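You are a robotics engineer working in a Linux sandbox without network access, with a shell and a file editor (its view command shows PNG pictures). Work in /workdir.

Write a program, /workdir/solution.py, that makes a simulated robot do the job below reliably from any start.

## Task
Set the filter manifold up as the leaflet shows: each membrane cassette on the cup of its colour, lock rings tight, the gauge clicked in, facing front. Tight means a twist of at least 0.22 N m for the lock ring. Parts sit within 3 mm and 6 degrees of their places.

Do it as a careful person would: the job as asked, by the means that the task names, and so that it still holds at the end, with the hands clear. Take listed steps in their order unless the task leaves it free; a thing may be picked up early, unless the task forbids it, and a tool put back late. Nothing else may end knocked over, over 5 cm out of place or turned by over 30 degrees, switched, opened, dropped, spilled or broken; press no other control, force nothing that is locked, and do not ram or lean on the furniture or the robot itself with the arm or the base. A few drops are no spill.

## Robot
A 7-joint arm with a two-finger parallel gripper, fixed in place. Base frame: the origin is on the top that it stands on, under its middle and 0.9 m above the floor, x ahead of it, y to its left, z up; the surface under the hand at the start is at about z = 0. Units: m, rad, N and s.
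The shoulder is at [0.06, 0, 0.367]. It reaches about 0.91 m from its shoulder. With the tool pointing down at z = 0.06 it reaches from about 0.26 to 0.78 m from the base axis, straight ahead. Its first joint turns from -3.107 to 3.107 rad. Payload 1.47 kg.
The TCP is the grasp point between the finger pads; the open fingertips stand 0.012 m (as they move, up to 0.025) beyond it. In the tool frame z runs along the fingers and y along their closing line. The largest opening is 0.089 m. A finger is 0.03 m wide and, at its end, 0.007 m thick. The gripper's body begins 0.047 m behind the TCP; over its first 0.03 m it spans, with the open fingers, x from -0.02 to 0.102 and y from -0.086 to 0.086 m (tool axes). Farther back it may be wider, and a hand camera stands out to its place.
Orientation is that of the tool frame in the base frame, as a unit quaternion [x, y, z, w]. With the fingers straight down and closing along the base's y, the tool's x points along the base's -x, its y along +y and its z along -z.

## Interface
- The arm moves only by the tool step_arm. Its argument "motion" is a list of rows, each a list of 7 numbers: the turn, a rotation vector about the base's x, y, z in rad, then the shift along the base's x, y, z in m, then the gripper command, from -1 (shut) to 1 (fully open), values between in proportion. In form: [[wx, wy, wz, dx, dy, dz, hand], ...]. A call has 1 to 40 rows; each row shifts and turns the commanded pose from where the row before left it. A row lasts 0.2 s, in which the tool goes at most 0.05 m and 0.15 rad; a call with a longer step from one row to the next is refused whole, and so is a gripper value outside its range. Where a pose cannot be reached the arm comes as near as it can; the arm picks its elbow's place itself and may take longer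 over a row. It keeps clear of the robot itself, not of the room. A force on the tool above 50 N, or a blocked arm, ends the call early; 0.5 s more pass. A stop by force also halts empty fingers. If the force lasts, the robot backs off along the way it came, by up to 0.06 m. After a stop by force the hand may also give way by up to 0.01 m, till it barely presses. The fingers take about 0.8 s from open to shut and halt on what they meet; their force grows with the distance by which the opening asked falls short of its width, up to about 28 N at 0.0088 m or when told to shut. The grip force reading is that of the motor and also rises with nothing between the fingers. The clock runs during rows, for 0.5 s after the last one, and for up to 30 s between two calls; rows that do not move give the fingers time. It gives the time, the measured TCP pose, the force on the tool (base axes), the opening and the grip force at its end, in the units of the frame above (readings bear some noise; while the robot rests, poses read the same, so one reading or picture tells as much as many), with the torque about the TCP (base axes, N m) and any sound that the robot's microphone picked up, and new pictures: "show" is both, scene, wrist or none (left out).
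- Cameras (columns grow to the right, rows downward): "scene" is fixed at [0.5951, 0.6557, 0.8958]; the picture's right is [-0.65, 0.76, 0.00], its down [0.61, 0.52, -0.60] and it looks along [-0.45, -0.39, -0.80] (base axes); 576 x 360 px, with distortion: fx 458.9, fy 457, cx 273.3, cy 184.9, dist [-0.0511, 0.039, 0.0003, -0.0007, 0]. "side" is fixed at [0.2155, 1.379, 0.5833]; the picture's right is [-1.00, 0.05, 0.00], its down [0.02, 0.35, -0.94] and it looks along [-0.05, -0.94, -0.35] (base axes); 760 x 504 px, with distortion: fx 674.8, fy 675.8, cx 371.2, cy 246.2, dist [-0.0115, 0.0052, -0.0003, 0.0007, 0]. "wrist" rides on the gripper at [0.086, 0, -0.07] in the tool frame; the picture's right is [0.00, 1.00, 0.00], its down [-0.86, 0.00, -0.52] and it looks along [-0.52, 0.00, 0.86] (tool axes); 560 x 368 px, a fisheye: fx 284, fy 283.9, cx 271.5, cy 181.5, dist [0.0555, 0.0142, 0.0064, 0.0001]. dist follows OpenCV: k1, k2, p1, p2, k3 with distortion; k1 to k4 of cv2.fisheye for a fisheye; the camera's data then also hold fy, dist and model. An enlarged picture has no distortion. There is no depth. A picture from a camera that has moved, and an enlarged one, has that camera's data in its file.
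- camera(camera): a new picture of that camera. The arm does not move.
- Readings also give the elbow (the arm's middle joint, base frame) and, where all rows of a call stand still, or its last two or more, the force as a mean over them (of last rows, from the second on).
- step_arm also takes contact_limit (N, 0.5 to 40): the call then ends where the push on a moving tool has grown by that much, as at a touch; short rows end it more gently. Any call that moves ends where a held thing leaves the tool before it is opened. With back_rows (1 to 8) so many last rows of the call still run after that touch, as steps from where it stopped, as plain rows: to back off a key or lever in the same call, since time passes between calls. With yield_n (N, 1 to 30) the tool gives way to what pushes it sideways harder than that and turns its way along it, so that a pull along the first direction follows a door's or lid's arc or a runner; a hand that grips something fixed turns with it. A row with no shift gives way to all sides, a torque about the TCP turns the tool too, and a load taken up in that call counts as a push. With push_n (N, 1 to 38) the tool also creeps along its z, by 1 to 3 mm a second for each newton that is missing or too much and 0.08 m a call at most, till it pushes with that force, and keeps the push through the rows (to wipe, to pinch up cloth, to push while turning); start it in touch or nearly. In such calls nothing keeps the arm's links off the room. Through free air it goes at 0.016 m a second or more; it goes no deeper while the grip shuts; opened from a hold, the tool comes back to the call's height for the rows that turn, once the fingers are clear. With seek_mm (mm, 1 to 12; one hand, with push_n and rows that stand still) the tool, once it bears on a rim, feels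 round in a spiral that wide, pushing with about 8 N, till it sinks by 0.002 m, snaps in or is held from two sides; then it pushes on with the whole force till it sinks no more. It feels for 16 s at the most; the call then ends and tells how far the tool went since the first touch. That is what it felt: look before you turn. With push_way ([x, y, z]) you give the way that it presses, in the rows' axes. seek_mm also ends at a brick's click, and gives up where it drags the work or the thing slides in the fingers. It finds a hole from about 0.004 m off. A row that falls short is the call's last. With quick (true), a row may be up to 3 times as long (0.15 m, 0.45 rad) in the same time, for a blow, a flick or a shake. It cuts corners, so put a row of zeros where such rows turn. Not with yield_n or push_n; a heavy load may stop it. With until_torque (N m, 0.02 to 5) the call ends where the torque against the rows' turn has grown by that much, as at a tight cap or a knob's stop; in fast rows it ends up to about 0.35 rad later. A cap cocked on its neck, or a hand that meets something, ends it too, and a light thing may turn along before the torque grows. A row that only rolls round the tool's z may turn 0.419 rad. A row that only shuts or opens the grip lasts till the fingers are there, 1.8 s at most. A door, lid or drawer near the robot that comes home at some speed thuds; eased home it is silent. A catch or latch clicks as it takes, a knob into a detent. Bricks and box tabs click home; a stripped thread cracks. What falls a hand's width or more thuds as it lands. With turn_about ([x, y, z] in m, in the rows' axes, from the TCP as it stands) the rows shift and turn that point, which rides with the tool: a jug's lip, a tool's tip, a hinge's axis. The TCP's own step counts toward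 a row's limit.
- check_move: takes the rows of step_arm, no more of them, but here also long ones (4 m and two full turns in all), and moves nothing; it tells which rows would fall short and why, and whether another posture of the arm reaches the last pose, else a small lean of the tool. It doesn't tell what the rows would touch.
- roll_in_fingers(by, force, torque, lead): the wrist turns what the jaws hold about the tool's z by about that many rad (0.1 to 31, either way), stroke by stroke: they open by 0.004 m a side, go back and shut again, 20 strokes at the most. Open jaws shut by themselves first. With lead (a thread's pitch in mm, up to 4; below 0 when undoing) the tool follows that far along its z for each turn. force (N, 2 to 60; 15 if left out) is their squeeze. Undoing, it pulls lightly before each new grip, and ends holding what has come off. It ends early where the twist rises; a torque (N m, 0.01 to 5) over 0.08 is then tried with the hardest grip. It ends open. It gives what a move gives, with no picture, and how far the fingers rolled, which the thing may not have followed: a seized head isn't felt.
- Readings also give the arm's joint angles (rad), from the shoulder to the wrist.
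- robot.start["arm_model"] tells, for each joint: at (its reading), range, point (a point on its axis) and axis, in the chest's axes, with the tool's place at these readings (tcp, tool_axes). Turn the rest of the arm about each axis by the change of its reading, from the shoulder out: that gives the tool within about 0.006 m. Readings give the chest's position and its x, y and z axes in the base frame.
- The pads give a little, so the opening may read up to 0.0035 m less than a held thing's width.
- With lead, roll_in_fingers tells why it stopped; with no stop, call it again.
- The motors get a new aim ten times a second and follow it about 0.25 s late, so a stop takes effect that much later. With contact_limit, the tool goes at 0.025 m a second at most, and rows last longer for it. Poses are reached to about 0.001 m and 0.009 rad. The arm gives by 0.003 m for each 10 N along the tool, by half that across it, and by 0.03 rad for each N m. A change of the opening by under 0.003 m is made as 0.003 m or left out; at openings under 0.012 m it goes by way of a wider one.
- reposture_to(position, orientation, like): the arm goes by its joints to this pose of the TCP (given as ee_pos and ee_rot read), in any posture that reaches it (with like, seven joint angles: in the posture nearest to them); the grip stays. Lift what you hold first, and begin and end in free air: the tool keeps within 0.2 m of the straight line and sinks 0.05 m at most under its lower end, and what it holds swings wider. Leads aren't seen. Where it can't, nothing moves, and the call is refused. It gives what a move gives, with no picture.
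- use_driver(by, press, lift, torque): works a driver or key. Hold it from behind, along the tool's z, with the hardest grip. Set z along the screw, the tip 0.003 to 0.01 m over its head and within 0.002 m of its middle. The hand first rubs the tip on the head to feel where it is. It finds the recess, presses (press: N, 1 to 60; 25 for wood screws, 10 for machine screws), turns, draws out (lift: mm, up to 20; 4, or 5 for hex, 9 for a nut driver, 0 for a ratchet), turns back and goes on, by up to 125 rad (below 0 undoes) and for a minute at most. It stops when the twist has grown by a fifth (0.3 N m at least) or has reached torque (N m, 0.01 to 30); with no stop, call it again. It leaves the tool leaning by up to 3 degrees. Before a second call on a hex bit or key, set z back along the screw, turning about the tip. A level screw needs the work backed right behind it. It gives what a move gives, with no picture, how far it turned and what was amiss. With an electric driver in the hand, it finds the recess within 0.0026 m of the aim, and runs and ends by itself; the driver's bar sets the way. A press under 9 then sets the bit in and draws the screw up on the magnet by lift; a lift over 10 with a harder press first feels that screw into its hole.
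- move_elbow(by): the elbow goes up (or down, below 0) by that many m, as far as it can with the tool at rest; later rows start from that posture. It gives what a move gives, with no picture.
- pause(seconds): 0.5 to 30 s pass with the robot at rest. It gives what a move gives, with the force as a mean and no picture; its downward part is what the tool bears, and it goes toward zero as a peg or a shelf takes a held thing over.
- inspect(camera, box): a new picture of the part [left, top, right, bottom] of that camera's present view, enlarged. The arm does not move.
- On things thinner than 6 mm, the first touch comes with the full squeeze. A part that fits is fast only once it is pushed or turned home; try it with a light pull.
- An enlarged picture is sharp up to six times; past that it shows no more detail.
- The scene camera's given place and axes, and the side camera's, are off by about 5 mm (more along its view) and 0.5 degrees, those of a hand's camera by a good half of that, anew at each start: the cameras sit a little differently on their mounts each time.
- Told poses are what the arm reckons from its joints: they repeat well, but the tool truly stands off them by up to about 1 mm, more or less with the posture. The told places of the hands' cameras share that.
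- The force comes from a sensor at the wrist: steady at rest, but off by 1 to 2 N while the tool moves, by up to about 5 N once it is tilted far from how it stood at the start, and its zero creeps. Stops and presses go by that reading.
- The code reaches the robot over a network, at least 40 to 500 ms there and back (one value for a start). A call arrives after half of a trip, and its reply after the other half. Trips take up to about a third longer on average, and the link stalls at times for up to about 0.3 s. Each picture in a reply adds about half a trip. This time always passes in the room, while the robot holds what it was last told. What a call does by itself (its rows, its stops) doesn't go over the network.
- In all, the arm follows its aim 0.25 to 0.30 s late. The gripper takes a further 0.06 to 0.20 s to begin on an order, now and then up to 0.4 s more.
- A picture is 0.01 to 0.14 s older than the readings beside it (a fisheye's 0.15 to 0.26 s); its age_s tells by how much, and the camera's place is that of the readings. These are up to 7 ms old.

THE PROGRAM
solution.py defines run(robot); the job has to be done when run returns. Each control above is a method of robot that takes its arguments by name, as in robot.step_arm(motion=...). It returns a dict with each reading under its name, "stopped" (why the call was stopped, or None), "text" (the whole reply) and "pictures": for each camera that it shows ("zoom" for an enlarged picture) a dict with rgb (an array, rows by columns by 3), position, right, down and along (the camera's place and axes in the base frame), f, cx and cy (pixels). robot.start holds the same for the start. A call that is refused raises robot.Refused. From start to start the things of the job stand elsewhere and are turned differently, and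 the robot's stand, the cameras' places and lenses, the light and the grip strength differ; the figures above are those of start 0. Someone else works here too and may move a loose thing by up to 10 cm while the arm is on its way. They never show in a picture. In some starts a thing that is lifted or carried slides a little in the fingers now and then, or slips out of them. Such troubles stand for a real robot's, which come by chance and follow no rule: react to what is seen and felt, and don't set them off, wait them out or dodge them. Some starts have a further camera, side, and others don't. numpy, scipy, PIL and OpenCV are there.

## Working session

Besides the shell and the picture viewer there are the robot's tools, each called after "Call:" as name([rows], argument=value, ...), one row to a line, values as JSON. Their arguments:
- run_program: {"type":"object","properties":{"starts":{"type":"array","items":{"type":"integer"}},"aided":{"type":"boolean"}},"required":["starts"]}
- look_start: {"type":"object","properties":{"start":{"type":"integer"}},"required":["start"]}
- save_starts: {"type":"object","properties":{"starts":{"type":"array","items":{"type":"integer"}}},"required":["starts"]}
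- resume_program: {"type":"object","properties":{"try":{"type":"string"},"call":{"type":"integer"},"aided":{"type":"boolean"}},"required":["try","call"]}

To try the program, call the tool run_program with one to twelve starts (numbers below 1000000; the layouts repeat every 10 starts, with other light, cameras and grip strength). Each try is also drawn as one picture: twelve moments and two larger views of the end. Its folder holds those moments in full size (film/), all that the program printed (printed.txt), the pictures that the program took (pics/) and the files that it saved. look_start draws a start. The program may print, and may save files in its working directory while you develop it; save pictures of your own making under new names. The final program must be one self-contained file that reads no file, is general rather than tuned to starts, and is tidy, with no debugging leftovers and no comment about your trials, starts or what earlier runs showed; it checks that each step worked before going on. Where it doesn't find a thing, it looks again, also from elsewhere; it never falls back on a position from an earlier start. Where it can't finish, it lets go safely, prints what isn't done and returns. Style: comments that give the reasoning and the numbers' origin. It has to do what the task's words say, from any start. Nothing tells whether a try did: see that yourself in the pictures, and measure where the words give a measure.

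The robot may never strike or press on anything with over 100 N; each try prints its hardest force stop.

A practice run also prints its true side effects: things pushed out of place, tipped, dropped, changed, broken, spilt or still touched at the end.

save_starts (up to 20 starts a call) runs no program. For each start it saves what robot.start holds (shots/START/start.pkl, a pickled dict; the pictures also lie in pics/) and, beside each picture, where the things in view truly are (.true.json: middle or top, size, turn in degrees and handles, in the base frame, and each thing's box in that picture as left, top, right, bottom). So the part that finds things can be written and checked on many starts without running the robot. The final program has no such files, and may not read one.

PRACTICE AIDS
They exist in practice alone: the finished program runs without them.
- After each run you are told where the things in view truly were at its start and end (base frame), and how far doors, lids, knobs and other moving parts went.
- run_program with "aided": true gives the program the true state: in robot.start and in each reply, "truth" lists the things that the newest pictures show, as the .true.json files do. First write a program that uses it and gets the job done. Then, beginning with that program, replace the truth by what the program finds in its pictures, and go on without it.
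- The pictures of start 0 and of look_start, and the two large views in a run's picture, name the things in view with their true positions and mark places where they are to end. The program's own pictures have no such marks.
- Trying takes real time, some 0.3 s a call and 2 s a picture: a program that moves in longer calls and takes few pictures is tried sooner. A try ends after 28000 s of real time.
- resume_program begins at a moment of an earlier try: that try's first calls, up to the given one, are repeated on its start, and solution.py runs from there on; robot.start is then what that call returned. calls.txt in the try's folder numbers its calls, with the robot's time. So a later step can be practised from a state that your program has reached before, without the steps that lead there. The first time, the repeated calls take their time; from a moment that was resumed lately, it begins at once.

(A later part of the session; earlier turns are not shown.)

```bash
cd /workdir; cat src/i_plan.py src/j_scout.py
```

```text
# ---------------------------------------------------------------------------------------------
# Choosing grasps.  A grasp is the tool's pose in the part's frame.  The hand may lean about the
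# fingers' closing line by any angle, which serves beside the stand, far out, and for fallen parts.
# ---------------------------------------------------------------------------------------------
FINGER_GAP = 6 * MM  # between a part and each open finger; parts are measured to about 1 mm
RELEASE_GAP = 3.5 * MM  # less will do for letting go, as the part is then midway between them
SQUEEZE = 10 * MM  # asking for 8.8 mm less than a part's width gives the full grip
CLEAR_HEIGHT = 0.095  # the tallest loose part, a funnel, is 75 mm high
HOVER = 0.075  # from a lock ring, this lifts the fingertips 9 mm clear of its funnel


@cache
def grasp_groups(kind):
    """For each hold and lean, the grasps that are firm and leave the palm clear: (hold, grasps, costs)."""
    groups = []
    for hold in kind.holds:
        width = hold.width * MM
        axis = np.arange(*hold.band, 0.5)[:, None] * MM * UP
        for lean in np.radians(range(-150, 151, 15)):
            # The part's axis passes through one of these points of the pad, at any height.
            pads = np.array([(x, 0, -back) for x, back in ((0, 0), (-9, 0), (9, 0), (0, 8), (0, 16))]) * MM
            pads = pads[:1 if lean == 0 else 5] + fingertip(width) * UP
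            step = max(1, np.ptp(hold.band) // 20) * (1 if lean == 0 else 2)
            heights = np.arange(hold.band[0] - 4, hold.band[1], step) * MM
            axes = turn(2, hold.spin) @ turn(1, np.pi + lean)
            grasps = pose(axes, (heights[:, None, None] * UP - pads @ axes.T).reshape(-1, 3))
            x, _, z = np.moveaxis(carry(np.linalg.inv(grasps), axis) - fingertip(width) * UP, -1, 0)
            touch = (np.abs(x) < PAD_HALF_WIDTH - MM) & (z < 0) & (z > 2 * MM - PAD_LENGTH)
            length = touch.sum(1) * 0.5 * MM
            centre = (touch @ axis[:, 2]) / np.maximum(touch.sum(1), 1)
            costs = 1.3 * abs(lean) + 6 * MM / (length + MM) + 8 * np.abs(centre - kind.middle[2])
            costs += 15 * np.abs(np.sum(touch * x, 1)) / np.maximum(touch.sum(1), 1)
            palm = hand_gap(grasps, hand_balls(width + 2 * FINGER_GAP), kind.bulk)
            good = (length >= (9 if hold.width == 40 else 4) * MM) & (palm > 0)
            if good.any():
                groups.append((hold, grasps[good], costs[good]))
    return sorted(groups, key=lambda group: group[2].min())


@dataclass(eq=False)
class Stop:
    """Where a part is picked up or put down: the poses it may have there, and how far it must rise to be free."""
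    frames: np.ndarray
    rise: float = 20 * MM  # the longest stem is 14 mm
    gap: float = RELEASE_GAP
    landmark: tuple = None  # (shape, pose) of what the camera should see there
    seat: Seat = None


def stop_at(kind, frames, **details):
    frames = np.reshape(frames, (-1, 1, 4, 4))
    return Stop((frames if kind is GAUGE else frames @ SPINS).reshape(-1, 4, 4), **details)


def seat_stop(kind, seat):
    rise = (kind.entry - kind.release + 9) * MM
    return stop_at(kind, seat.place_of(kind.release), rise=rise, landmark=(seat.shape, seat.frame), seat=seat)


def part_stop(part):
    return stop_at(part.kind, part.frame, gap=FINGER_GAP, landmark=(part.kind.shape, part.frame))


def way_in(tools, rise):
    """Four poses for each tool pose: hovering over all loose things, halfway, straight above, and itself."""
    above = shifted(tools, rise * UP)
    hover = shifted(above, -max(0.06 - rise, 0.015) * tools[..., :3, 2])
    hover[..., 2, 3] = np.maximum(hover[..., 2, 3], CLEAR_HEIGHT + 0.025)
    return np.stack([hover, (hover + above) / 2, above, tools], -3)


@dataclass(eq=False)
class Leg:
    """The way in to a stop: the tool's poses, the posture at the first of them, and the part's pose at the last."""
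    cost: float
    tools: np.ndarray
    joints: np.ndarray
    frame: np.ndarray


class Planner:
    def __init__(self, arm, eye, bench):
        self.arm, self.eye, self.bench = arm, eye, bench
        self.refused = []  # tool poses that the robot would not go to, or that did not serve

    def untried(self, tools):
        """Which tool poses differ from all the refused ones, by 4 degrees or 20 mm."""
        differences = np.abs(tools[..., None, :, :] - np.reshape(self.refused, (-1, 4, 4)))
        return (differences > [0.07, 0.07, 0.07, 0.02]).any((-1, -2)).all(-1)

    def hand_costs(self, part, hold, grasps, stop, slack=0.0):
        """The ways in for all grasps and all the stop's poses, and what each costs in nearness to other things."""
        solids, balls = self.bench.solids(part), hand_balls(hold.width * MM + 2 * stop.gap)
        ways = way_in(stop.frames @ grasps[:, None], stop.rise)
        # What the part stands on is meant to be close.  The tips stand further out once they have closed.
        foot = stop.frames[0, :3, 3]
        under = [solid for solid in solids if solid is BENCH or solid.distance(foot) < 0.03 and solid not in STAND]
        shut = hand_balls(hold.width * MM)
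        free = hand_gap(ways[:, :, 3], np.r_[balls, shut[shut[:, 3] == 0]], under) > -slack
        free[free] = self.untried(ways[free][:, 3]) & (hand_gap(ways[free][:, :3], balls, under) > -slack).all(1)
        room = hand_gap(ways[free], balls, [solid for solid in solids if solid not in under]).min(1)
        carried = (ways @ np.linalg.inv(grasps)[:, None, None])[free][:, :2]
        room = np.minimum(room, hand_gap(carried, as_balls(part.kind.corners), solids).min(1) + 6 * MM)
        costs = np.full(free.shape, np.inf)
        costs[free] = 1.5 * crowding(room, 0.012)
        return ways, costs

    def best_leg(self, part, hold, ways, costs, stop):
        """The best of the ways in for one grasp, counting the arm's posture and the camera's view."""
        opening, best = hold.width * MM + 2 * stop.gap, Leg(np.inf, None, None, None)
        free = np.flatnonzero(np.isfinite(costs))
        rough = costs[free] + rough_postures(ways[free][:, ::3], self.arm.joints)[1].min(-1).max(-1)
        for i, estimate in sorted(zip(free, rough), key=lambda item: item[1])[:10]:
            if estimate >= best.cost:
                break
            cost, joints = posture_path(ways[i], hand_balls(opening), self.bench.solids(part), self.arm.joints)
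            if np.isfinite(cost) and stop.landmark:
                others = self.bench.shapes(stop.frames[0, :3, 3], stop.landmark[1])
                share = self.eye.view_from(ways[i, 0], opening).outline(*stop.landmark, 5 * MM, others)[2]
                cost += 3 * max(0.8 - share, 0)
            if cost + costs[i] < best.cost:
                best = Leg(cost + costs[i], ways[i], joints[0], stop.frames[i])
        return best

    def leg(self, part, hold, grasp, stop):
        """The way to put a held part down at a stop, or None.  It may have slid, so the tips may just touch there."""
        ways, costs = self.hand_costs(part, hold, grasp[None], stop, slack=3.5 * MM)
        leg = self.best_leg(part, hold, ways[0], costs[0], stop) if np.isfinite(costs).any() else None
        return leg if leg and np.isfinite(leg.cost) else None

    def transfer(self, part, start, goal):
        """The best grasp that serves at both stops, as (hold, grasp, leg at the start), or None."""
        best, least = None, np.inf
        for hold, grasps, costs in grasp_groups(part.kind):
            if least < costs.min() + 1.0:  # two legs cost about 1 at the best
                break
            ends = []
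            for stop in (start, goal):
                ends.append(self.hand_costs(part, hold, grasps, stop))
                free = np.isfinite(ends[-1][1]).any(1)
                ends, grasps, costs = [(ways[free], more[free]) for ways, more in ends], grasps[free], costs[free]
            # A higher grasp often clears more turns of the hand, and so more postures of the arm.
            barred = sum(np.isinf(more).mean(1) for _, more in ends)
            promise = costs + barred + sum(more.min(1) for _, more in ends)
            for i in dict.fromkeys([*np.argsort(promise)[:1], *np.argsort(barred + 0.01 * costs)[:1]]):
                first = self.best_leg(part, hold, ends[0][0][i], ends[0][1][i], start)
                if costs[i] + first.cost < least:
                    total = costs[i] + first.cost + self.best_leg(part, hold, ends[1][0][i], ends[1][1][i], goal).cost
                    if total < least:
                        best, least = (hold, grasps[i], first), total
        return best

    def parkings(self, part):
        """Stops at which to put a part down and take it anew, the handiest first.

        Upright is best.  One that is upside down has to go by way of its side, as the hand can't get under it.
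        """
        def unhandy(places):  # the arm has the most ways to reach a place 0.45 m from its column
            return np.abs(np.linalg.norm(places[..., :2] - SHOULDER[:2], axis=-1) - 0.45)

        kind, bench = part.kind, self.bench
        holes = [hole for hole in sorted(bench.holes, key=unhandy)
                 if all(np.linalg.norm((hole - other.middle)[:2]) > 0.035 for other in bench.loose)]
        bare, spots = bench.bare[:, :3], []
        room = np.min([bench.bare[:, 3]] + [solid.distance(bare + 0.07 * UP) for solid in bench.solids(part)
                                            if solid is not BENCH], 0)
        room = np.min([room] + [solid.distance(bare) for solid in bench.things(part)], 0)
        merit = np.minimum(room, 0.14) - 0.25 * unhandy(bare) - 0.08 * np.linalg.norm(bare - part.middle, axis=1)
        for i in np.argsort(-merit):
            if len(spots) < 3 and room[i] > 0.045 and all(np.linalg.norm(bare[i] - spot) > 0.12 for spot in spots):
                spots.append(bare[i])
        upright = pose(turn(2, YAWS if kind is GAUGE else [0]), kind.in_rack * MM * UP)
        stops = [stop_at(kind, shifted(upright, place)) for place in (holes if kind.in_rack else spots)]
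        side = kind.resting(min(kind.rests, key=lambda axes: abs(axes[2, 2])))
        sides = np.concatenate([SPINS @ side @ SPINS[spin] for spin in (0, 12)])
        return stops + [Stop(shifted(sides, spot)) for spot in spots]

    def stroke(self, seat, tips, width, lengths):
        """A turn of the upright hand round a seat, with its tips at a height and closed to a width (both in mm).

        It is as many steps of 15 degrees long as there is room for, out of `lengths`.  Returns the tool's
        pose at its start, its angle, and the posture HOVER above that; or None.
        """
        balls, solids = hand_balls(width * MM + 2 * FINGER_GAP), self.bench.solids()
        tools = seat.place_of(tips) @ SPINS[::-1] @ pose(turn(1, np.pi), fingertip(width * MM) * UP)
        around = [solid for solid in solids if solid.distance(seat.place_of(90)[:3, 3]) > 0.01]
        costs = np.where(self.untried(tools), crowding(hand_gap(tools, balls, around), 0.008), np.inf)
        best, least = None, np.inf
        for steps in lengths:
            bother = 6 / max(steps, 1)  # short strokes take many grips
            for first in range(len(tools) if least > bother + 1.5 else 0):
                turns = np.arange(first, first + steps + 1) % len(tools)
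                if costs[turns].max() + bother < least:
                    path = np.array([shifted(tools[first], HOVER * UP), *tools[turns]])
                    cost, joints = posture_path(path, balls, solids, self.arm.joints)
                    if cost + costs[turns].max() + bother < least:
                        best, least = (tools[first], steps * YAWS[1], joints[0]), cost + costs[turns].max() + bother
        return best


# ---------------------------------------------------------------------------------------------
# Taking stock of the bench.
# ---------------------------------------------------------------------------------------------
SWEEP_HEIGHT = 0.31  # keeps the fingertips 30 mm above a leaflet that hasn't been found yet


def stations(point):
    """Tool poses that have the camera look at a point from all round, 40 degrees off the vertical:
    steep enough to see past neighbours, flat enough to show a clear funnel's lines apart."""
    level = SPINS[::2, :3, :3] @ turn(1, np.pi)
    sight = level @ [-np.sin(0.7), 0, np.cos(0.7)]
    return np.concatenate([pose(axes, point - distance * sight - axes @ CAMERA_ON_TOOL[:3, 3])
                           for axes in (level, level @ turn(1, -0.35)) for distance in (0.25, 0.32)])


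class Scout:
    def __init__(self, arm, eye, bench):
        self.arm, self.eye, self.bench = arm, eye, bench
        self.background = None  # the bench's clutter without the loose parts

    def go_to(self, tool, floor=CLEAR_HEIGHT):
        balls, solids = hand_balls(self.arm.opening), self.bench.solids()
        cost, joints = posture_path(tool[None], balls, solids, self.arm.joints)
        return np.isfinite(cost) and self.arm.travel(joints[0], balls, solids, floor)

    def sweep(self, aside):
        """Wide pictures of all that the arm reaches: an arc looking inward at the stand, then one looking out."""
        self.arm.grip(FULL_OPENING)
        arcs = [(bearing, 0.33, np.pi) for bearing in range(-80, 81, 40)]
        arcs += [(bearing, 0.36, 0.2) for bearing in np.linspace(90, -90, 9)]
        views = []
        for bearing, radius, spin in arcs:
            way = turn(2, np.radians(bearing + aside))
            tool = pose(way @ turn(2, spin) @ turn(1, np.pi), way @ [radius, 0, SWEEP_HEIGHT] + [SHOULDER[0], 0, 0])
            if self.go_to(tool, SWEEP_HEIGHT - 0.025):
                views.append(self.eye.wide())
        return views

    def face(self, shape, frame, middle, earlier):
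        """Go to where the camera sees a shape well, from another side than in the `earlier` views."""
        balls, solids = hand_balls(self.arm.opening), self.bench.solids()
        tools = stations(middle)
        tools = tools[(hand_gap(tools, balls, solids) > 0.01) & (tools[:, 2, 3] > CLEAR_HEIGHT + 0.025)]
        sights = middle - (tools @ CAMERA_ON_TOOL)[:, :3, 3]
        costs = rough_postures(tools, self.arm.joints)[1].min(-1, initial=np.inf) + 6 * np.linalg.norm(sights, axis=1)
        for view in earlier:
            costs += 5 * np.maximum(0.9 - angle_between(sights, middle - view.eye), 0)
        others = self.bench.shapes(middle, frame)
        for i in np.flatnonzero(np.isfinite(costs)):
            share = self.eye.view_from(tools[i], self.arm.opening).outline(shape, frame, 6 * MM, others)[2]
            costs[i] += 4 * (1 - share)
        return any(np.isfinite(costs[i]) and self.go_to(tools[i]) for i in np.argsort(costs)[:6])

    def spins_over(self, seat):
        """Postures with the hand upright 60 mm over a seat that differ only in the last joint, by thirds of a turn."""
        balls, solids = hand_balls(self.arm.opening), self.bench.solids()
        tools = shifted(seat.frame, (seat.span[1] + 0.06) * UP) @ SPINS[::3] @ pose(turn(1, np.pi))
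        cost, path = min((posture_path(tool[None], balls, solids, self.arm.joints) for tool in tools),
                         key=lambda found: found[0])
        spins = np.array([[*path[0, :6], angle] for angle in (-2.1, 0, 2.1)]) if np.isfinite(cost) else []
        return [q for q in spins if hand_gap(link_frames(q[None])[-1], balls, solids) > 5 * MM
                and arm_gap(q[None], balls, solids) > 0]

    def calibrate(self):
        """Measure the cups, the port and the camera's mount in five views; False if they aren't seen.

        Turning only the last joint keeps the arm's own error the same, and so shows to 0.1 mm where the tool's
        axis lies in the picture.  The views from the side tell the camera's turn about that axis.
        """
        def look(posture):
            sides.append(self.eye.view_from(self.arm.tool, self.arm.opening))
            return [(posture, i, self.eye.close(seat.middle, seat.size + 0.01)) for i, seat in enumerate(seats)
                    if sides[-1].shows(seat.middle + grid(0.02, 0.02), 10).mean() > 0.8]

        seats, sides, shots = self.bench.seats, [], []
        for joints in self.spins_over(seats[1]):
            if self.arm.travel(joints, hand_balls(self.arm.opening), self.bench.solids(), CLEAR_HEIGHT):
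                shots += look(0)
        for posture in range(1, 6 - len(sides)):
            if self.face(seats[1].shape, seats[1].frame, seats[1].middle, sides):
                shots += look(posture)
        heights = np.array([np.mean(seat.span) * UP for seat in seats])
        for reach in (9, 2):
            sightings = []
            for posture, i, view in shots:
                (shape, frame), *others = seats[i].layers + self.bench.shapes(seats[i].middle, seats[i].frame)
                across = view.frame[:3, :2].T
                _, frame = climb([view], shape, frame, [(reach, 1.5), (1.5, 0.5)], across, others)
                frame, quality = refine([view], shape, frame, freedom(3, 3, 0), others)
                if quality > 0.55:
                    sightings.append((posture, i, view, frame[:3, 3] + heights[i]))
            if len(sightings) < 6:
                return False
            middles = np.array([seat.frame[:3, 3] * [1, 1, 0] for seat in seats]) + heights
            self.bench.set_manifold(self.eye.calibrate(sightings, middles) - heights, [seat.name for seat in seats])
        return True

    def find_seats(self):
        """Sweep till the manifold is found and measured, if need be again from in between; returns the views."""
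        views = []
        for aside in (0, 11, -6):
            views += self.sweep(aside)
            self.bench.set_leaflets(find_leaflets(views))
            found = find_manifold(views, busy_spots(clutter(views)))
            if found:
                frame, colours = found
                places = carry(frame, np.outer([-CUP_SPACING, 0, CUP_SPACING, PORT_OFFSET], [1, 0, 0]))
                self.bench.set_manifold(places, [*colours, "port"])
                if self.calibrate():
                    return views
        raise Failed("the manifold was not found")

    def survey(self):
        """Find the leaflets, the manifold and the parts, which stand upright to begin with."""
        self.arm.move(shifted(self.arm.tool, max(SWEEP_HEIGHT + 0.02 - self.arm.tool[2, 3], 0) * UP), step=0.04)
        views = self.find_seats()
        for aside, reach in ((None, 0.55), (17, 0.7), (-9, 2.0)):  # the parts are laid out beside the manifold
            if self.sought():
                if aside:
                    views = self.sweep(aside) + views[:14]
                    self.bench.set_leaflets(find_leaflets(views))
                spots = busy_spots(clutter(views))
                near = np.linalg.norm(spots - self.bench.seats[1].frame[:3, 3], axis=1) < reach
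                self.take_stock(views, spots[near], [], fallen=False)
        self.background = clutter(views)
        places = [part.frame[:3, 3] for part in self.bench.loose]
        self.bench.bare = bare_spots(self.background, places + [seat.frame[:3, 3] for seat in self.bench.seats])
        for place in places:
            self.background[np.linalg.norm(MAP - place, axis=-1) < 0.05] = 0.15

    def sought(self):
        """The kinds of which a part is missing, the plainest to see first, as they rule out their places."""
        return [kind for kind in (CASSETTE, RING, SUPPORT, GAUGE, FUNNEL) if self.bench.missing(kind)]

    def circle(self, place):
        """Wide pictures of a place on the bench from four sides."""
        self.arm.grip(FULL_OPENING)
        views, place = [], place * [1, 1, 0]
        while len(views) < 4 and self.face(RING_SHAPE, pose(place=place), place + 0.03 * UP, views):
            views.append(self.eye.wide())
        return views

    def search(self, near):
        """Look for missing parts where the bench has changed, and ever further round the place of the trouble.

        A part may have been moved by 0.1 m, and one that has fallen may have rolled anywhere.
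        """
        manifold, views, rejected = self.bench.seats[1].frame[:3, 3], [], []
        for look, where, centre, reach in ((self.circle, near, near, 0.14), (self.sweep, 6, near, 0.3),
                                           (self.circle, manifold, manifold, 0.24), (self.sweep, -11, near, 2.0)):
            if self.sought():
                views += look(where)
                cells = clutter(views)
                away = np.linalg.norm((MAP - centre)[..., :2], axis=-1)
                cells = np.where(away < reach, cells, np.minimum(cells, cells - self.background + 0.2))
                cells[(away > 2.5 * reach) | (Fence(self.bench.places).distance(MAP) < 0.06 - 0.1 * reach)] = 0
                self.take_stock(views, busy_spots(cells), rejected, fallen=True)
            if where is manifold:
                for kind in self.sought():
                    for seat in self.bench.seats_for(kind):
                        if self.bench.missing(kind) and kind not in seat.stack:
                            self.look_on(seat, kind)

    def take_stock(self, views, spots, rejected, fallen):
        """Look for missing parts at some spots of the views, leaving out the places that have been `rejected`."""
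        for kind in self.sought():
            for frame in self.candidates(views, kind, spots, rejected, fallen):
                if self.bench.missing(kind) and self.vacant(kind, frame, rejected):
                    part = self.confirm(kind, frame, fallen)
                    if part:
                        self.bench.add(part)
                    else:
                        rejected.append(Part(kind, frame, ""))

    def vacant(self, kind, frame, rejected):
        middle = carry(frame, [kind.middle])[0]
        taken = self.bench.loose + [part for part in rejected if part.kind is kind]
        return (all(solid.distance(middle) > -MM for solid in self.bench.things() + STAND[:2])
                and all(np.linalg.norm((part.middle - middle)[:2]) > 0.015 for part in taken))

    def candidates(self, views, kind, spots, rejected, fallen):
        def suits(frame):
            share = 0.06 if kind is CASSETTE else 0.4  # at a rough pose the thin coloured rim is mostly missed
            return (self.vacant(kind, frame, rejected)
                    and shade(views, kind.shape, frame, kind.skin, share) in self.bench.shades_sought(kind))

        holes, most = self.bench.holes, self.bench.missing(kind) + 3
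        if kind is GAUGE and not fallen:  # it stands next to the supports
            spots = [2 * a - b for a, b in permutations(holes, 2) if np.linalg.norm(a - b) < 0.07] or spots
        found = scan(views, kind.rough, kind.middle, kind.standing + kind.lying * fallen, spots, suits, most)
        if fallen and kind.in_rack:
            found += scan(views, kind.rough, kind.middle, kind.lying, [h + RACK_HEIGHT * UP for h in holes], suits, 2)
        return foremost(found, most)

    def confirm(self, kind, frame, fallen):
        """Look closely at what may be a part, from a second side if in doubt; returns it if it is one."""
        views, middle = [], carry(frame, [kind.middle])[0]
        others = self.bench.shapes(middle)
        starts = frame @ SPINS[:24 if kind is GAUGE else 1:12]  # a gauge may face either way
        propped = fallen and any(solid.distance(middle) < kind.size for solid in self.bench.things() + STAND[:2])
        while len(views) < 2 and self.face(kind.shape, frame, middle, views):
            views.append(self.eye.close(middle, kind.size + (0.02 if fallen else 0.014)))
            fits = [locate(views, kind, start, 12, others, np.radians(range(-16, 17, 8))) for start in starts]
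            if not fallen and max(quality for _, quality in fits) < 0.4 * kind.clarity:
                break
            if len(views) == 1 and (fallen or kind is GAUGE or fits[0][1] < 1.25 * kind.clarity):
                continue
            if fallen:
                fits.append(locate_fallen(views, kind, middle, others))
            if propped and max(quality for _, quality in fits) < 1.2 * kind.clarity:
                fits.append(locate_askew(views, kind, middle, others))
            found, quality = likeliest(views, kind, fits, others)
            part = described(views, kind, found)
            # The more ways it may lie, the sooner something else fits its outline, so then its shade counts too.
            if quality > kind.clarity and (self.bench.lacks(part) or not fallen and kind is not CASSETTE):
                return part
        return None

    def measure_seat(self, seat, *others):
        """Measure a seat from the posture in which the arm is to deal with it, so that the arm's own error cancels."""
        view = self.eye.close(seat.middle, seat.size + 0.008)
        frame = locate_seat(view, seat, [*self.bench.shapes(seat.middle, seat.frame), *others])
        if frame is not None:
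            seat.frame = frame
        return frame is not None

    def look_on(self, seat, kind, in_view=False):
        """Look for a part on a seat from up to three sides; returns it, or None if it isn't there.

        One that sits right is noted on the seat's stack, any other among the loose parts.
        """
        wanted = seat.fitted(kind)
        middle = carry(wanted, [kind.middle])[0]
        views, others = [], self.bench.shapes(middle)
        for _ in range(3):
            seat.stack.append(kind)  # till more is known, the arm keeps clear of it
            if in_view and not views or self.face(kind.shape, wanted, middle, views):
                views.append(self.eye.close(middle, kind.size + (0.02 if views else 0.008)))
            seat.stack.pop()
            found, quality = locate_seated(views, kind, wanted, others) if views else (wanted, 0)
            part = described(views, kind, found)
            if quality > 0.85 * kind.clarity and seat.takes(part):
                seat.stack.append(kind)
                return part
        if len(views) < 2:
            return None
        found, quality = likeliest(views, kind, [(found, quality), locate_askew(views, kind, middle, others)], others)
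        part = described(views, kind, found)
        if quality < 0.85 * kind.clarity or not self.bench.lacks(part):
            return None
        if seat.takes(part):
            seat.stack.append(kind)
        else:
            self.bench.add(part)
        return part

    def audit(self, near):
        """Make sure that the seats round a place of trouble are still there, with their parts on them."""
        for seat in self.bench.seats:
            if np.linalg.norm((seat.middle - near)[:2]) < 0.12 and not seat.fast:
                sides = []
                while len(sides) < 3 and self.face(seat.shape, seat.frame, seat.middle, sides):
                    if self.measure_seat(seat):
                        break
                    sides.append(self.eye.view_from(self.arm.tool, self.arm.opening))
                else:
                    self.find_seats()
                while seat.stack and not self.look_on(seat, seat.stack.pop(), in_view=not sides):
                    continue
```

```bash
cd /workdir; cat src/f_parts.py; cat dev/wrap.py dev/env.py dev/sub.py dev/build.sh
```

```text
# ---------------------------------------------------------------------------------------------
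# The parts, measured in enlarged pictures.  Each has its origin under its foot and z up its axis.
# ---------------------------------------------------------------------------------------------
SUPPORT_SHAPE = [Lathe([(0, 0), (5, 0), (5, 14), (16, 14), (16, 34), (14, 34), (12.8, 32.8), (12.8, 30), (0, 30)],
                       [(16.1, 34.1), (13.9, 34.1), (12.9, 33), (12.9, 29.9), (16.1, 14.9), (5, 1)],
                       [(16.1, 15, 34), (5, 1, 14)])]
CASSETTE_SHAPE = [Lathe([(0, 0), (12.5, 0), (12.5, 10.3), (11.8, 11), (0, 11)],
                        [(9.07, 11.2), (12.52, 10.15), (12.53, 0.6)], [(12.53, 0.6, 10)])]
# A funnel is clear, but only the near halves of its lines show well, and the top one all round.
FUNNEL_SECTION = [(0, 0), (18.5, 0), (18.5, 9), (14.5, 9), (14.5, 66), (0, 66)]
FUNNEL_RIMS = [(18.55, 0.85), (18.65, 9.5), (14.6, 74.7)]
FUNNEL_SHAPE = [Lathe(FUNNEL_SECTION, FUNNEL_RIMS + [(14.8, 25.9 + 9 * k) for k in range(6)], [(14.6, 10, 75)])]
FUNNEL_SILHOUETTE = [Lathe(FUNNEL_SECTION, FUNNEL_RIMS, [(14.6, 10, 75), (18.6, 0, 9)])]
RING_SHAPE = [Lathe([(22, 0), (26, 0), (26, 30), (25, 31), (15.2, 31), (15.2, 25), (22, 25)],
                    [(26, 30.1), (15.2, 30.55), (25.85, 0), (21.5, 1)], [(26, 0, 30)])]
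GAUGE_SHAPE = [Lathe([(0, 0), (4, 0), (4, 12), (8, 12), (8, 24), (0, 24)],
                     [(4, 0), (8, 12.2)], [(4, 0, 12), (7.9, 12, 23)]),
               Lathe([(0, 0), (19, 0), (20, 1), (20, 19), (19, 20), (0, 20)], [(19.05, 0), (20, 19.05), (18, 20.25)],
                     [(20, 1, 19)], pose(turn(0, np.pi / 2), [0, 10 * MM, 43 * MM]))]
CUP_SHAPE = [Lathe([(0, 47), (21, 47), (21, 75), (18, 75), (16.5, 73.3), (16.5, 62.7), (7, 62.7), (5.6, 61), (0, 61)],
                   [(21.1, 74.5), (18, 74.9), (16.5, 73.3), (6.95, 62.85), (5.5, 61.2), (21.2, 61.2), (21.2, 47.4)],
                   [(21.2, 48, 74)])]
PORT_SHAPE = [Lathe([(4.2, 38), (9, 38), (9, 54), (5.7, 54), (4.2, 52.5)],
                    [(9, 53.5), (5.6, 54), (4.4, 52.6)], [(9, 42, 53)])]
YAWS = np.radians(range(0, 360, 15))
SPINS = pose(turn(2, YAWS))


def drums(*sizes, frame=pose()):
    return [drum(frame, *np.array(size) * MM) for size in sizes]


def placed(things, frame):
    """Copies of lathes or solids whose frames were given in `frame`."""
    copies = [copy.copy(thing) for thing in things]
    for thing in copies:
        thing.frame = frame @ thing.frame
    return copies


@dataclass(frozen=True)
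class Hold:
    """A way to hold a part, in mm: the width between the pads, the stretch of the part's axis beside
    which they may bear, and the hand's turn about that axis (for a part that isn't round)."""
    width: float
    band: tuple
    spin: float = 0.0


@dataclass(eq=False)
class Kind:
    """A kind of part.  Heights are those of its foot above the bench, in mm."""
    name: str
    shape: list
    bulk: list
    skin: list  # circles on its surface at which its shade is read
    shades: tuple
    holds: tuple
    rests: tuple  # the ways it can lie on the bench, the upright one first if it has one
    seat: float  # when fitted
    release: float  # when let go: the pads can't follow a support or cassette into its recess
    entry: float  # when just clear of what it goes into or over
    clarity: float  # the least share of its outline that shows as an edge in an enlarged picture
    in_rack: float = 0  # in a hole of the rack; 0 if it has no stem

    @property
    def rough(self):
        """Its shape in a wide picture, in which a funnel's lines are too fine to show."""
        return FUNNEL_SILHOUETTE if self.shape is FUNNEL_SHAPE else self.shape

    @cached_property
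    def corners(self):
        """Points round the ends and the middle of each of its drums."""
        a = np.radians(range(0, 360, 30))
        ring = np.concatenate([np.c_[np.cos(a), np.sin(a), 0 * a + z] for z in (-1, 0, 1)])
        return np.concatenate([carry(d.frame, ring * np.array(d.half)[[0, 0, 1]]) for d in self.bulk])

    @cached_property
    def middle(self):
        return np.array([0, 0, self.corners[:, 2].max() / 2])

    @cached_property
    def size(self):
        return np.linalg.norm(self.corners - self.middle, axis=1).max()

    def resting(self, axes):
        """The pose with these axes in which it touches the bench and has its middle over the origin."""
        return pose(axes, [*-(axes @ self.middle)[:2], -(self.corners @ axes.T)[:, 2].min()])

    @cached_property
    def standing(self):
        """The poses in which it stands upright over the origin, on the bench or in the rack."""
        return list(pose(turn(2, YAWS[:12] if len(self.holds) > 1 else [0]), self.in_rack * MM * UP))

    @cached_property
    def lying(self):
        """The other poses in which it can rest over the origin."""
        return [self.resting(turn(2, yaw) @ axes) for axes in self.rests if axes[2, 2] < 0.99
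                for yaw in (YAWS if axes[2, 2] > -0.99 else [0])]


def leans(*degrees):
    return tuple(turn(1, np.radians(degrees)))


COLOURS = {"red": 0, "yellow": 45, "blue": 220}  # hues in degrees
SUPPORT = Kind("support", SUPPORT_SHAPE, drums((5, 0, 14), (16, 14, 34)), [(15, 34.1), (16.1, 24)], ("grey",),
               (Hold(32, (14, 34)),), leans(52, 90, 180), seat=49, release=56, entry=75, clarity=0.55, in_rack=6)
CASSETTE = Kind("cassette", CASSETTE_SHAPE, drums((12.5, 0, 11)), [(11, 11.1), (12.6, 5)], tuple(COLOURS),
                (Hold(25, (0.5, 10.5)),), leans(0, 90, 180), seat=79, release=82.2, entry=83, clarity=0.6)
FUNNEL = Kind("funnel", FUNNEL_SHAPE, drums((18.5, 0, 9), (14.4, 9, 75)), [(14.4, 40)], ("grey",),
              (Hold(29, (13, 74)),), leans(0, 93.5, 180), seat=83.5, release=84.5, entry=90, clarity=0.38)
RING = Kind("lock ring", RING_SHAPE, drums((26, 0, 31)), [(20.5, 31.1), (26.1, 15)], ("dark", "grey"),
            (Hold(52, (1, 30)),), leans(0, 90, 180), seat=69, release=75, entry=159, clarity=0.5)
GAUGE = Kind("gauge", GAUGE_SHAPE, drums((4, 0, 12), (8, 12, 24)) + drums((20, 0, 20), frame=GAUGE_SHAPE[1].frame),
             [(8.1, 18)], ("dark", "grey", "yellow", "red"),
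             tuple(Hold(*((40, (37, 49)) if k % 2 else (20, (26, 60))), k * np.pi / 2) for k in range(4)),
             (turn(0, np.pi / 2), *leans(112)), seat=42, release=42, entry=54, clarity=0.48, in_rack=8)
ORDER = (SUPPORT, CASSETTE, FUNNEL, RING, GAUGE)  # the leaflet's steps
MANIFOLD_BULK = [box(pose(), np.array(low) * MM, np.array(high) * MM) for low, high in (
    ((-155, -16, 0), (155, 16, 44)), ((-175, -5, 20), (-155, 5, 38)),
    ((-138, -48, 0), (-112, 48, 18)), ((112, -48, 0), (138, 48, 18)))]
CUP_SPACING, PORT_OFFSET = 90 * MM, 142 * MM
HOLE_SPACING, RACK_WIDTH, RACK_HEIGHT = 60 * MM, 52 * MM, 20 * MM


@dataclass(eq=False)
class Part:
    kind: Kind
    frame: np.ndarray
    shade: str

    @property
    def middle(self):
        return carry(self.frame, [self.kind.middle])[0]


@dataclass(eq=False)
class Seat:
    """A cup (named by its colour) or the gauge's port, and the kinds of part that have been fitted on it."""
    name: str
    frame: np.ndarray
    stack: list = field(default_factory=list)
    fast: bool = False  # its ring is tight, or its gauge clicked in

    def place_of(self, height):
        return shifted(self.frame, height * MM * UP)

    def fitted(self, kind):
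        """The pose of a part on it.  A ring rests on its thread until it is screwed down."""
        return self.place_of(kind.release if kind is RING and not self.fast else kind.seat)

    def takes(self, part):
        """Whether a part sits right.  Of the task's 3 mm and 6 degrees, some is kept for the error of measuring.

        Sideways there is more leeway: a part that is upright and right down can only be within its 1.3 mm of play.
        """
        kind, local = part.kind, np.linalg.inv(self.frame) @ part.frame
        askew = max(angle_between(local[:3, axis], np.eye(3)[axis]) for axis in ((1, 2) if kind is GAUGE else (2,)))
        return (askew < np.radians(4.5) and np.hypot(*local[:2, 3]) < 4.5 * MM
                and kind.seat - 2.4 < local[2, 3] / MM < (kind.release if kind is RING else kind.seat) + 2.4
                and all(earlier in self.stack for earlier in ORDER[:ORDER.index(kind)] if kind is not GAUGE)
                and (kind is not CASSETTE or part.shade == self.name))

    @property
    def span(self):
        """The heights between which it shows, with what is on it."""
        tops = [kind.seat * MM + 2 * kind.middle[2] for kind in self.stack]
        return (0.038, max([0.054, *tops])) if self.name == "port" else (0.047, max([0.075, *tops]))

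    @property
    def middle(self):
        return self.frame[:3, 3] + np.mean(self.span) * UP

    @property
    def size(self):
        return np.hypot(np.ptp(self.span) / 2, 0.021 if self.stack or self.name != "port" else 0.01)

    @property
    def layers(self):
        """The (shape, pose) of the seat itself and of each part on it."""
        own = PORT_SHAPE if self.name == "port" else CUP_SHAPE
        return [(own, self.frame)] + [(kind.shape, self.fitted(kind)) for kind in self.stack]

    @property
    def shape(self):
        return [lathe for shape, frame in self.layers for lathe in placed(shape, np.linalg.inv(self.frame) @ frame)]

    @property
    def solids(self):
        own = drums((9, 40, 54) if self.name == "port" else (21.2, 40, 75), frame=self.frame)
        return own + [solid for kind in self.stack for solid in placed(kind.bulk, self.fitted(kind))]


class Fence:
    """The room in which the hand may move.  The shelf over the back of the bench is out of the camera's
    sight, so the hand keeps to the convex hull of the work (plus its own 0.17 m) and 0.55 m round the column."""
    WAYS = turn(2, np.radians(range(0, 360, 15)))[:, :, 0]

    def __init__(self, points):
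        self.reach = np.max([self.WAYS @ SHOULDER + 0.55] + [self.WAYS @ point + 0.17 for point in points], 0)

    def distance(self, points):
        return (self.reach - points @ self.WAYS.T).min(-1)


class Bench:
    """What is known of the bench.  The manifold's x points to its port, and its front is on its -y side."""

    def __init__(self):
        self.leaflets, self.seats, self.loose = [], [], []
        self.holes = []  # places on the bench under the rack's holes
        self.places = []  # wherever a thing of the job is or has been
        self.fixtures = []  # the manifold's body and the rack
        self.screens = []  # the fixtures and the leaflets
        self.bare = np.zeros((0, 4))  # spots of empty bench, with the room round each

    def update(self):
        """Work out the fixtures anew.  The rack is known piece by piece from its holes."""
        self.fixtures = placed(MANIFOLD_BULK, self.seats[1].frame) if self.seats else []
        for hole in self.holes:
            nearest = sorted(self.holes, key=lambda other: np.linalg.norm(other - hole))[:2]
            half = np.array([HOLE_SPACING, RACK_WIDTH, RACK_HEIGHT]) / 2
            self.fixtures.append(Solid(pose(in_line(nearest)[:3, :3], hole + half * UP), tuple(half)))
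        self.screens[:] = self.fixtures + self.leaflets

    def set_leaflets(self, leaflets):
        self.leaflets = leaflets or self.leaflets
        self.update()

    def set_manifold(self, places, names):
        """Note where the cups and, last, the port are."""
        known = {seat.name: seat for seat in self.seats}
        self.seats = [known.get(name) or Seat(name, pose()) for name in names]
        for seat, place in zip(self.seats, places):
            seat.frame = pose(in_line(places[:3])[:3, :3], place)
        self.places += list(places)
        self.update()

    def add(self, part):
        self.loose.append(part)
        self.places.append(part.middle)
        hole = part.frame[:3, 3] * [1, 1, 0]
        if part.frame[2, 2] > 0.99 and abs(part.frame[2, 3] / MM - part.kind.in_rack) < 3 < part.kind.in_rack:
            self.holes = [other for other in self.holes if np.linalg.norm(other - hole) > HOLE_SPACING / 2] + [hole]
            self.update()

    def seats_for(self, kind):
        return self.seats[3:] if kind is GAUGE else self.seats[:3]

    def steps_left(self):
        """The (kind, seat) that are still to do, in the leaflet's order."""
        return [(kind, seat) for kind in ORDER for seat in self.seats_for(kind)
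                if kind not in seat.stack or kind in (RING, GAUGE) and not seat.fast]

    def missing(self, kind):
        """How many parts of a kind are neither fitted nor known to lie somewhere."""
        known = sum(kind in seat.stack for seat in self.seats) + sum(part.kind is kind for part in self.loose)
        return max((1 if kind is GAUGE else 3) - known, 0)

    def shades_sought(self, kind):
        """The shades that a missing part can have: there is one cassette of each colour."""
        known = [part.shade for part in self.loose] + [seat.name for seat in self.seats if kind in seat.stack]
        return [name for name in kind.shades if kind is not CASSETTE or name not in known]

    def lacks(self, part):
        return part.shade in self.shades_sought(part.kind)

    def things(self, without=None):
        return (self.screens + [solid for seat in self.seats for solid in seat.solids]
                + [solid for part in self.loose if part is not without for solid in placed(part.kind.bulk, part.frame)])

    def solids(self, without=None):
        return self.things(without) + STAND + [BENCH, Fence(self.places)]

    def shapes(self, near, without=None):
        """The (shape, frame) that may hide something at a point, but for the one in the frame `without`."""
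        shapes = [(seat.shape, seat.frame) for seat in self.seats] + [(p.kind.shape, p.frame) for p in self.loose]
        return [(shape, frame) for shape, frame in shapes
                if frame is not without and np.linalg.norm((frame[:3, 3] - near)[:2]) < 0.11]


# ======== development wrapper ========
import pickle, sys, time, traceback, os
np.set_printoptions(precision=1, suppress=True, linewidth=200)
_T0 = time.time(); _LOG = open('log.txt', 'w'); _G = dict(n=0, truth={}, pics=0, last=[], job=None, t=0)
def log(*a): print(f"[{_G['n']} {_G['t']:.0f}s]", *a, file=_LOG, flush=True)
def _moved(T):
    """Logs things that are found at a new place (or tilt) while they aren't near the hand."""
    job = _G['job']; tcp = job.arm.tool[:3, 3] if job else np.zeros(3)
    for t in T:
        c = np.array(t['centre']); seen = _G['truth'].setdefault(t['name'], [])
        if job and job.held and np.linalg.norm(c - tcp) < .07 and t['name'].endswith(job.held.part.kind.name): continue
        if not any(np.linalg.norm(c - o) < .003 for o in seen):
            if _G['n'] > 60: log('   TRUTH', t['name'], c * 1000, 'tilt', t.get('tilt'), 'yaw', t.get('yaw'))
            seen.append(c)
class _Proxy:
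    def __init__(s, r): s._r = r; s.start = r.start; s.Refused = r.Refused
    def __getattr__(s, name):
        f = getattr(s._r, name)
        def call(**k):
            _G['n'] += 1
            if time.process_time() > _G.get('cpu', 1200) or _G['n'] > _G.get('calls', 1800) or time.time() - _T0 > 6000: raise RuntimeError('practice limit')
            try: r = f(**k)
            except s.Refused as e:
                log('REFUSED', name, str(e)[:150], (np.round(_G['job'].arm.joints, 2).tolist(), np.round(k['like'], 2).tolist()) if 'like' in k else ''); raise
            _G['t'] = r.get('time_s', _G['t'])
            if r.get('truth'): _G['last'] = r['truth']; _moved(r['truth'])
            if 'tq' in _G and name == 'step_arm': _G['tq'].append(f"{np.sum(k['motion'], 0)[2]:.2f}:{r['ft_torque'][2]:.2f}" + ('!' if r['stopped'] else ''))
            if r.get('stopped') or r.get('heard'): log('  ', name, 'stop:', str(r.get('stopped'))[:60], 'heard', r.get('heard'), 'F', r.get('wrist_force'), 'z', r.get('ee_pos', [0]*3)[2])
            return r
        return call
def _true(frame, shape):
    kind = next((k for k in ORDER if k.shape is shape), None)
    if not kind: return ''
    mid = carry(frame, [kind.middle])[0]
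    T = [t for t in _G['last'] if t['name'].endswith(kind.name)]
    if not T: return kind.name
    t = min(T, key=lambda t: np.linalg.norm(mid - t['centre']))
    return f"{kind.name} err {(mid - t['centre']) * 1000} truetilt {t.get('tilt')}"
_dev = Eye.developed
def _developed(s, picture):
    v = _dev(s, picture); _G['pics'] += 1; v.no = _G['pics']
    who = [f.name for f in traceback.extract_stack()[:-1]][-3:]
    p = dict(picture, position=v.told[:3, 3], w=s.arm.width, mount=s.mount.copy(), truth=_G['last'], who=who, call=_G['n'], tool=s.arm.tool)
    p['rgb'] = cv2.imencode('.png', picture['rgb'])[1]
    pickle.dump(p, open(f'v{v.no:03d}.pkl', 'wb'))
    return v
Eye.developed = _developed
_refine = refine
_FITS = []
def refine(views, shape, frame, spread, others=()):
    f, q = _refine(views, shape, frame, spread, others)
    who = [x.name for x in traceback.extract_stack()[:-1]][-2:]
    _FITS.append(dict(views=[getattr(v, 'no', 0) for v in views], who=who, start=frame, frame=f, q=q, kind=next((k.name for k in ORDER if k.shape is shape), len(shape))))
    if who[-1] not in ('calibrate', 'locate_held') and who[0] not in ('locate_held', 'locate_askew', 'locate_fallen') and who[0] != '<listcomp>' and who[-1] != '<listcomp>':
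        log('   fit', '/'.join(who), [getattr(v, 'no', 0) for v in views], f'q {q:.2f} at', f[:3, 3] * 1000, f'tilt {np.degrees(angle_between(f[:3, 2], UP)):.1f}', _true(f, shape))
    return f, q
def _logged(name):
    f = globals()[name]
    def g(views, kind, *a):
        t = time.process_time(); r = f(views, kind, *a); V = views if isinstance(views, list) else [views]
        extra = f'moved {(r[0] - a[0])[:3, 3] * 1000}' if name == 'locate_held' else f'at {r[0][:3, 3] * 1000}'
        log('  ', name, [getattr(v, 'no', 0) for v in V], f'q {r[1]:.2f}', extra, f'tilt {np.degrees(angle_between(r[0][:3, 2], UP)):.1f}', _true(r[0], kind.shape), f'({time.process_time() - t:.0f}s)'); return r
    globals()[name] = g
for _n in ('locate_held', 'locate_fallen', 'locate_askew'): _logged(_n)
def _trace(cls, name, show=lambda s, a, r: ''):
    f = getattr(cls, name)
    def g(s, *a, **k):
        t = time.process_time(); r = f(s, *a, **k)
        log(name, show(s, a, r), f'({time.process_time() - t:.0f}s)'); return r
    setattr(cls, name, g)
_trace(Eye, 'calibrate', lambda s, a, r: f'{len(a[0])} mount {s.mount[:3, 3] * 1000} {rotation_vector(s.mount[:3, :3]) * 1000} places {(r * 1000).round(1).tolist()}')
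_trace(Scout, 'sweep', lambda s, a, r: len(r))
_trace(Scout, 'circle', lambda s, a, r: f'{a[0] * 1000} views {[v.no for v in r]}')
_trace(Scout, 'candidates', lambda s, a, r: f'{a[1].name} spots {len(a[2])} {[(carry(f, [a[1].middle])[0] * 1000).round().tolist() + [round(np.degrees(angle_between(f[:3, 2], UP)))] for f in r]}')
_trace(Scout, 'take_stock', lambda s, a, r: f'missing {[s.bench.missing(k) for k in ORDER]} leaflets {len(s.bench.leaflets)}')
def _part(r): return f'{r.kind.name} {r.shade} mid {r.middle * 1000} tilt {np.degrees(angle_between(r.frame[:3, 2], UP)):.1f} {_true(r.frame, r.kind.shape)}' if r else None
_trace(Scout, 'confirm', lambda s, a, r: _part(r))
_trace(Scout, 'look_on', lambda s, a, r: f'{a[0].name} {a[1].name} sits {a[1] in a[0].stack} {_part(r)} local {(np.linalg.inv(a[0].frame) @ r.frame)[:3, 3] * 1000 if r else 0}')
_trace(Planner, 'transfer', lambda s, a, r: f'{a[0].kind.name} ' + (f'lean {np.degrees(angle_between(-r[1][:3, 2], UP)):.0f} width {r[0].width} cost {r[2].cost:.1f}' if r else 'NONE') + (' seat' if a[2].seat else f' park {a[2].frames[0, :3, 3] * 1000}'))
_trace(Planner, 'stroke', lambda s, a, r: f'{np.degrees(r[1]):.0f}' if r else 'NONE')
_trace(Job, 'go_in', lambda s, a, r: f"short {r * 1000:.1f} F {s.arm.state['wrist_force']} miss {(s.arm.tool - a[0][-1])[:2, 3] * 1000}")
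_trace(Job, 'squeeze', lambda s, a, r: f"w {s.arm.width} F {s.arm.state['wrist_force']}")
_trace(Job, 'press', lambda s, a, r: f"{r} sunk {(a[0] - s.arm.tool)[2, 3] * 1000:.1f} F {s.arm.state['wrist_force']}")
_trace(Job, 'travel', lambda s, a, r: f"{r} dev {np.abs(s.arm.joints - a[0]).max():.2f}")
_screw = Job.screw
def _screw2(s, start, angle):
    _G['tq'] = []
    try: r = _screw(s, start, angle); return r
    finally: log('screw', locals().get('r'), ' '.join(_G.pop('tq')))
Job.screw = _screw2
_print = print
def print(*a, **k):
    if k.get('file') is None: log('PRINT', *a)
    _print(*a, **k)
_run = run
def run(robot):
    _G['job'] = None
    try: (globals().get('experiment') or _run)(_Proxy(robot))
    except Exception: log(traceback.format_exc()); _print(traceback.format_exc()[-200:])
    finally: pickle.dump(_FITS, open('fits.pkl', 'wb')); log('cpu', time.process_time(), 'real', time.time() - _T0)
def _state(job):
    b = job.bench
    return dict(call=_G['n'], mount=job.eye.mount, drifts=job.eye.drifts[-20:], leaflets=[(s.frame, s.half, s.margin) for s in b.leaflets],
                seats=[(s.name, s.frame, [k.name for k in s.stack], s.fast) for s in b.seats], loose=[(p.kind.name, p.frame, p.shade) for p in b.loose],
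                places=b.places, holes=b.holes, bare=b.bare, clutter=np.float16(job.scout.background), joints=job.arm.joints, opening=job.arm.opening,
                held=job.held and (job.held.part.kind.name, job.held.part.frame, job.held.part.shade, job.held.part.kind.holds.index(job.held.hold), job.held.grasp),
                lens={k: v for k, v in job.eye.lens.items() if k != 'rgb'}, refused=job.planner.refused, way_out=job.way_out, aim=job.arm.aim)
def _load(job, S):
    b, K = job.bench, {k.name: k for k in ORDER}
    job.eye.mount[:] = S['mount']; job.eye.drifts = list(S['drifts']); b.leaflets[:] = [Solid(*s) for s in S['leaflets']]
    b.seats = [Seat(n, f, [K[k] for k in st], fast) for n, f, st, fast in S['seats']]; b.loose = [Part(K[k], f, s) for k, f, s in S['loose']]
    b.places, b.holes, b.bare, job.scout.background = list(S['places']), list(S['holes']), S['bare'], np.float64(S['clutter'])
    job.way_out = list(S['way_out']); job.arm.aim = S['aim']; job.arm.opening = S['opening']; b.update()
    if S['held']:
        k, f, s, h, g = S['held']; job.held = Held(Part(K[k], f, s), K[k].holds[h], g); job.arm.holding = job.arm.width
_fit = Job.fit
def _fit2(s, kind, seat):
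    _G['job'] = s; log('=== fit', kind.name, seat.name); pickle.dump(_state(s), open(f"s{_G['n']:04d}.pkl", 'wb')); return _fit(s, kind, seat)
Job.fit = _fit2
_regain = Job.regain
def _regain2(s, place, kind, seat):
    log('=== regain', place * 1000); pickle.dump(dict(_state(s), place=place), open(f"r{_G['n']:04d}.pkl", 'wb')); return _regain(s, place, kind, seat)
Job.regain = _regain2
_travel = Job.travel
def _travel2(s, joints, tool):
    r = _travel(s, joints, tool)
    if not r: pickle.dump(dict(_state(s), goal=joints), open(f"noway{_G['n']:04d}.pkl", 'wb'))
    return r
Job.travel = _travel2
def _resume(robot, path):
    """Carry on from a saved state (with resume_program at that state's call)."""
    S = pickle.load(open(path, 'rb'))
    def survey(scout):
        job = _G['job']; _load(job, S)
        if 'place' in S: job.regain(S['place'], *job.bench.steps_left()[0])
    Scout.survey = survey; _run(robot)
_init = Job.__init__
def _init2(s, robot): _init(s, robot); _G['job'] = s
Job.__init__ = _init2
import pickle,glob,json,sys,time
sys.path.insert(0,'/workdir/dev'); from mont import mont; import L
exec(''.join(open(f).read() for f in sorted(glob.glob('/workdir/src/[a-y]_*.py'))))
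np.set_printoptions(precision=4,suppress=True,linewidth=200)
def zview(f,mount):
    c=pickle.load(open(f,'rb')); return View(c,c['w'],mount)
def overlay(v,items,k=1,spacing=1.5*MM,others=()):
    im=cv2.resize(v.rgb[...,::-1].copy(),None,fx=k,fy=k,interpolation=cv2.INTER_CUBIC)
    for shape,frame in items:
        P,n,s=v.outline(shape,frame,spacing,others)
        for u in v.project(P): cv2.circle(im,tuple(int(round(a*8)) for a in (u+.5)*k-.5),8,(0,255,0),-1,cv2.LINE_AA,3)
    return im

def survey(n,mount=None): return [View(p,p['width'],pose() if mount is None else mount) for p in pickle.load(open(L.SURV[n],'rb'))]
def pic(run,no,mount=None):
    d=glob.glob(f'/workdir/runs/{run}*')[0]; p=pickle.load(open(f'{d}/v{no:03d}.pkl','rb')); p['rgb']=cv2.imdecode(p['rgb'],-1)
    v=View(p,p['w'],p['mount'] if mount is None else mount); v.p=p; v.no=no; return v
def fits(run): return pickle.load(open(glob.glob(f'/workdir/runs/{run}*')[0]+'/fits.pkl','rb'))
def show(ims,cols=4,size=380):
    cv2.imwrite('/workdir/dev/v.png',mont([cv2.resize(i,None,fx=size/max(i.shape),fy=size/max(i.shape),interpolation=cv2.INTER_AREA) for i in ims],cols))
KINDS={k.name:k for k in ORDER}
_w=open('/workdir/dev/wrap.py').read(); exec(_w[_w.index('def _load'):_w.index('_fit = Job.fit')])
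class _FakeRobot:
    class Refused(Exception): pass
def job_from(f):
    S=pickle.load(open(glob.glob('/workdir/runs/'+f)[0],'rb')); r=_FakeRobot(); t=link_frames(S['joints'])[-1]
    r.start={'ee_pos':t[:3,3],'ee_rot':Rotation.from_matrix(t[:3,:3]).as_quat(),'joint angles':S['joints'],'grip_width':S['opening']}
    r.camera=lambda camera:{'pictures':{'wrist':dict(S['lens'],rgb=np.zeros((368,560,3),np.uint8))}}
    j=Job(r); _load(j,S); return j,S
def sub(f,a,b,n=1):
    import glob
    f=glob.glob(f'/workdir/src/{f}_*.py')[0] if len(f)==1 else f
    s=open(f).read(); assert a in s,(f,a); open(f,'w').write(s.replace(a,b) if n==0 else s.replace(a,b,n))
#!/bin/bash
# build.sh [dev] : concatenates the sources; with "dev" the logging wrapper is appended
cd /workdir; cat src/[a-y]_*.py > solution.py
if [ "$1" = dev ]; then cat dev/wrap.py >> solution.py; shift; for f in "$@"; do cat $f >> solution.py; done; fi
python -m pyflakes solution.py 2>/dev/null; python -c "import ast;ast.parse(open('/workdir/solution.py').read())"
```

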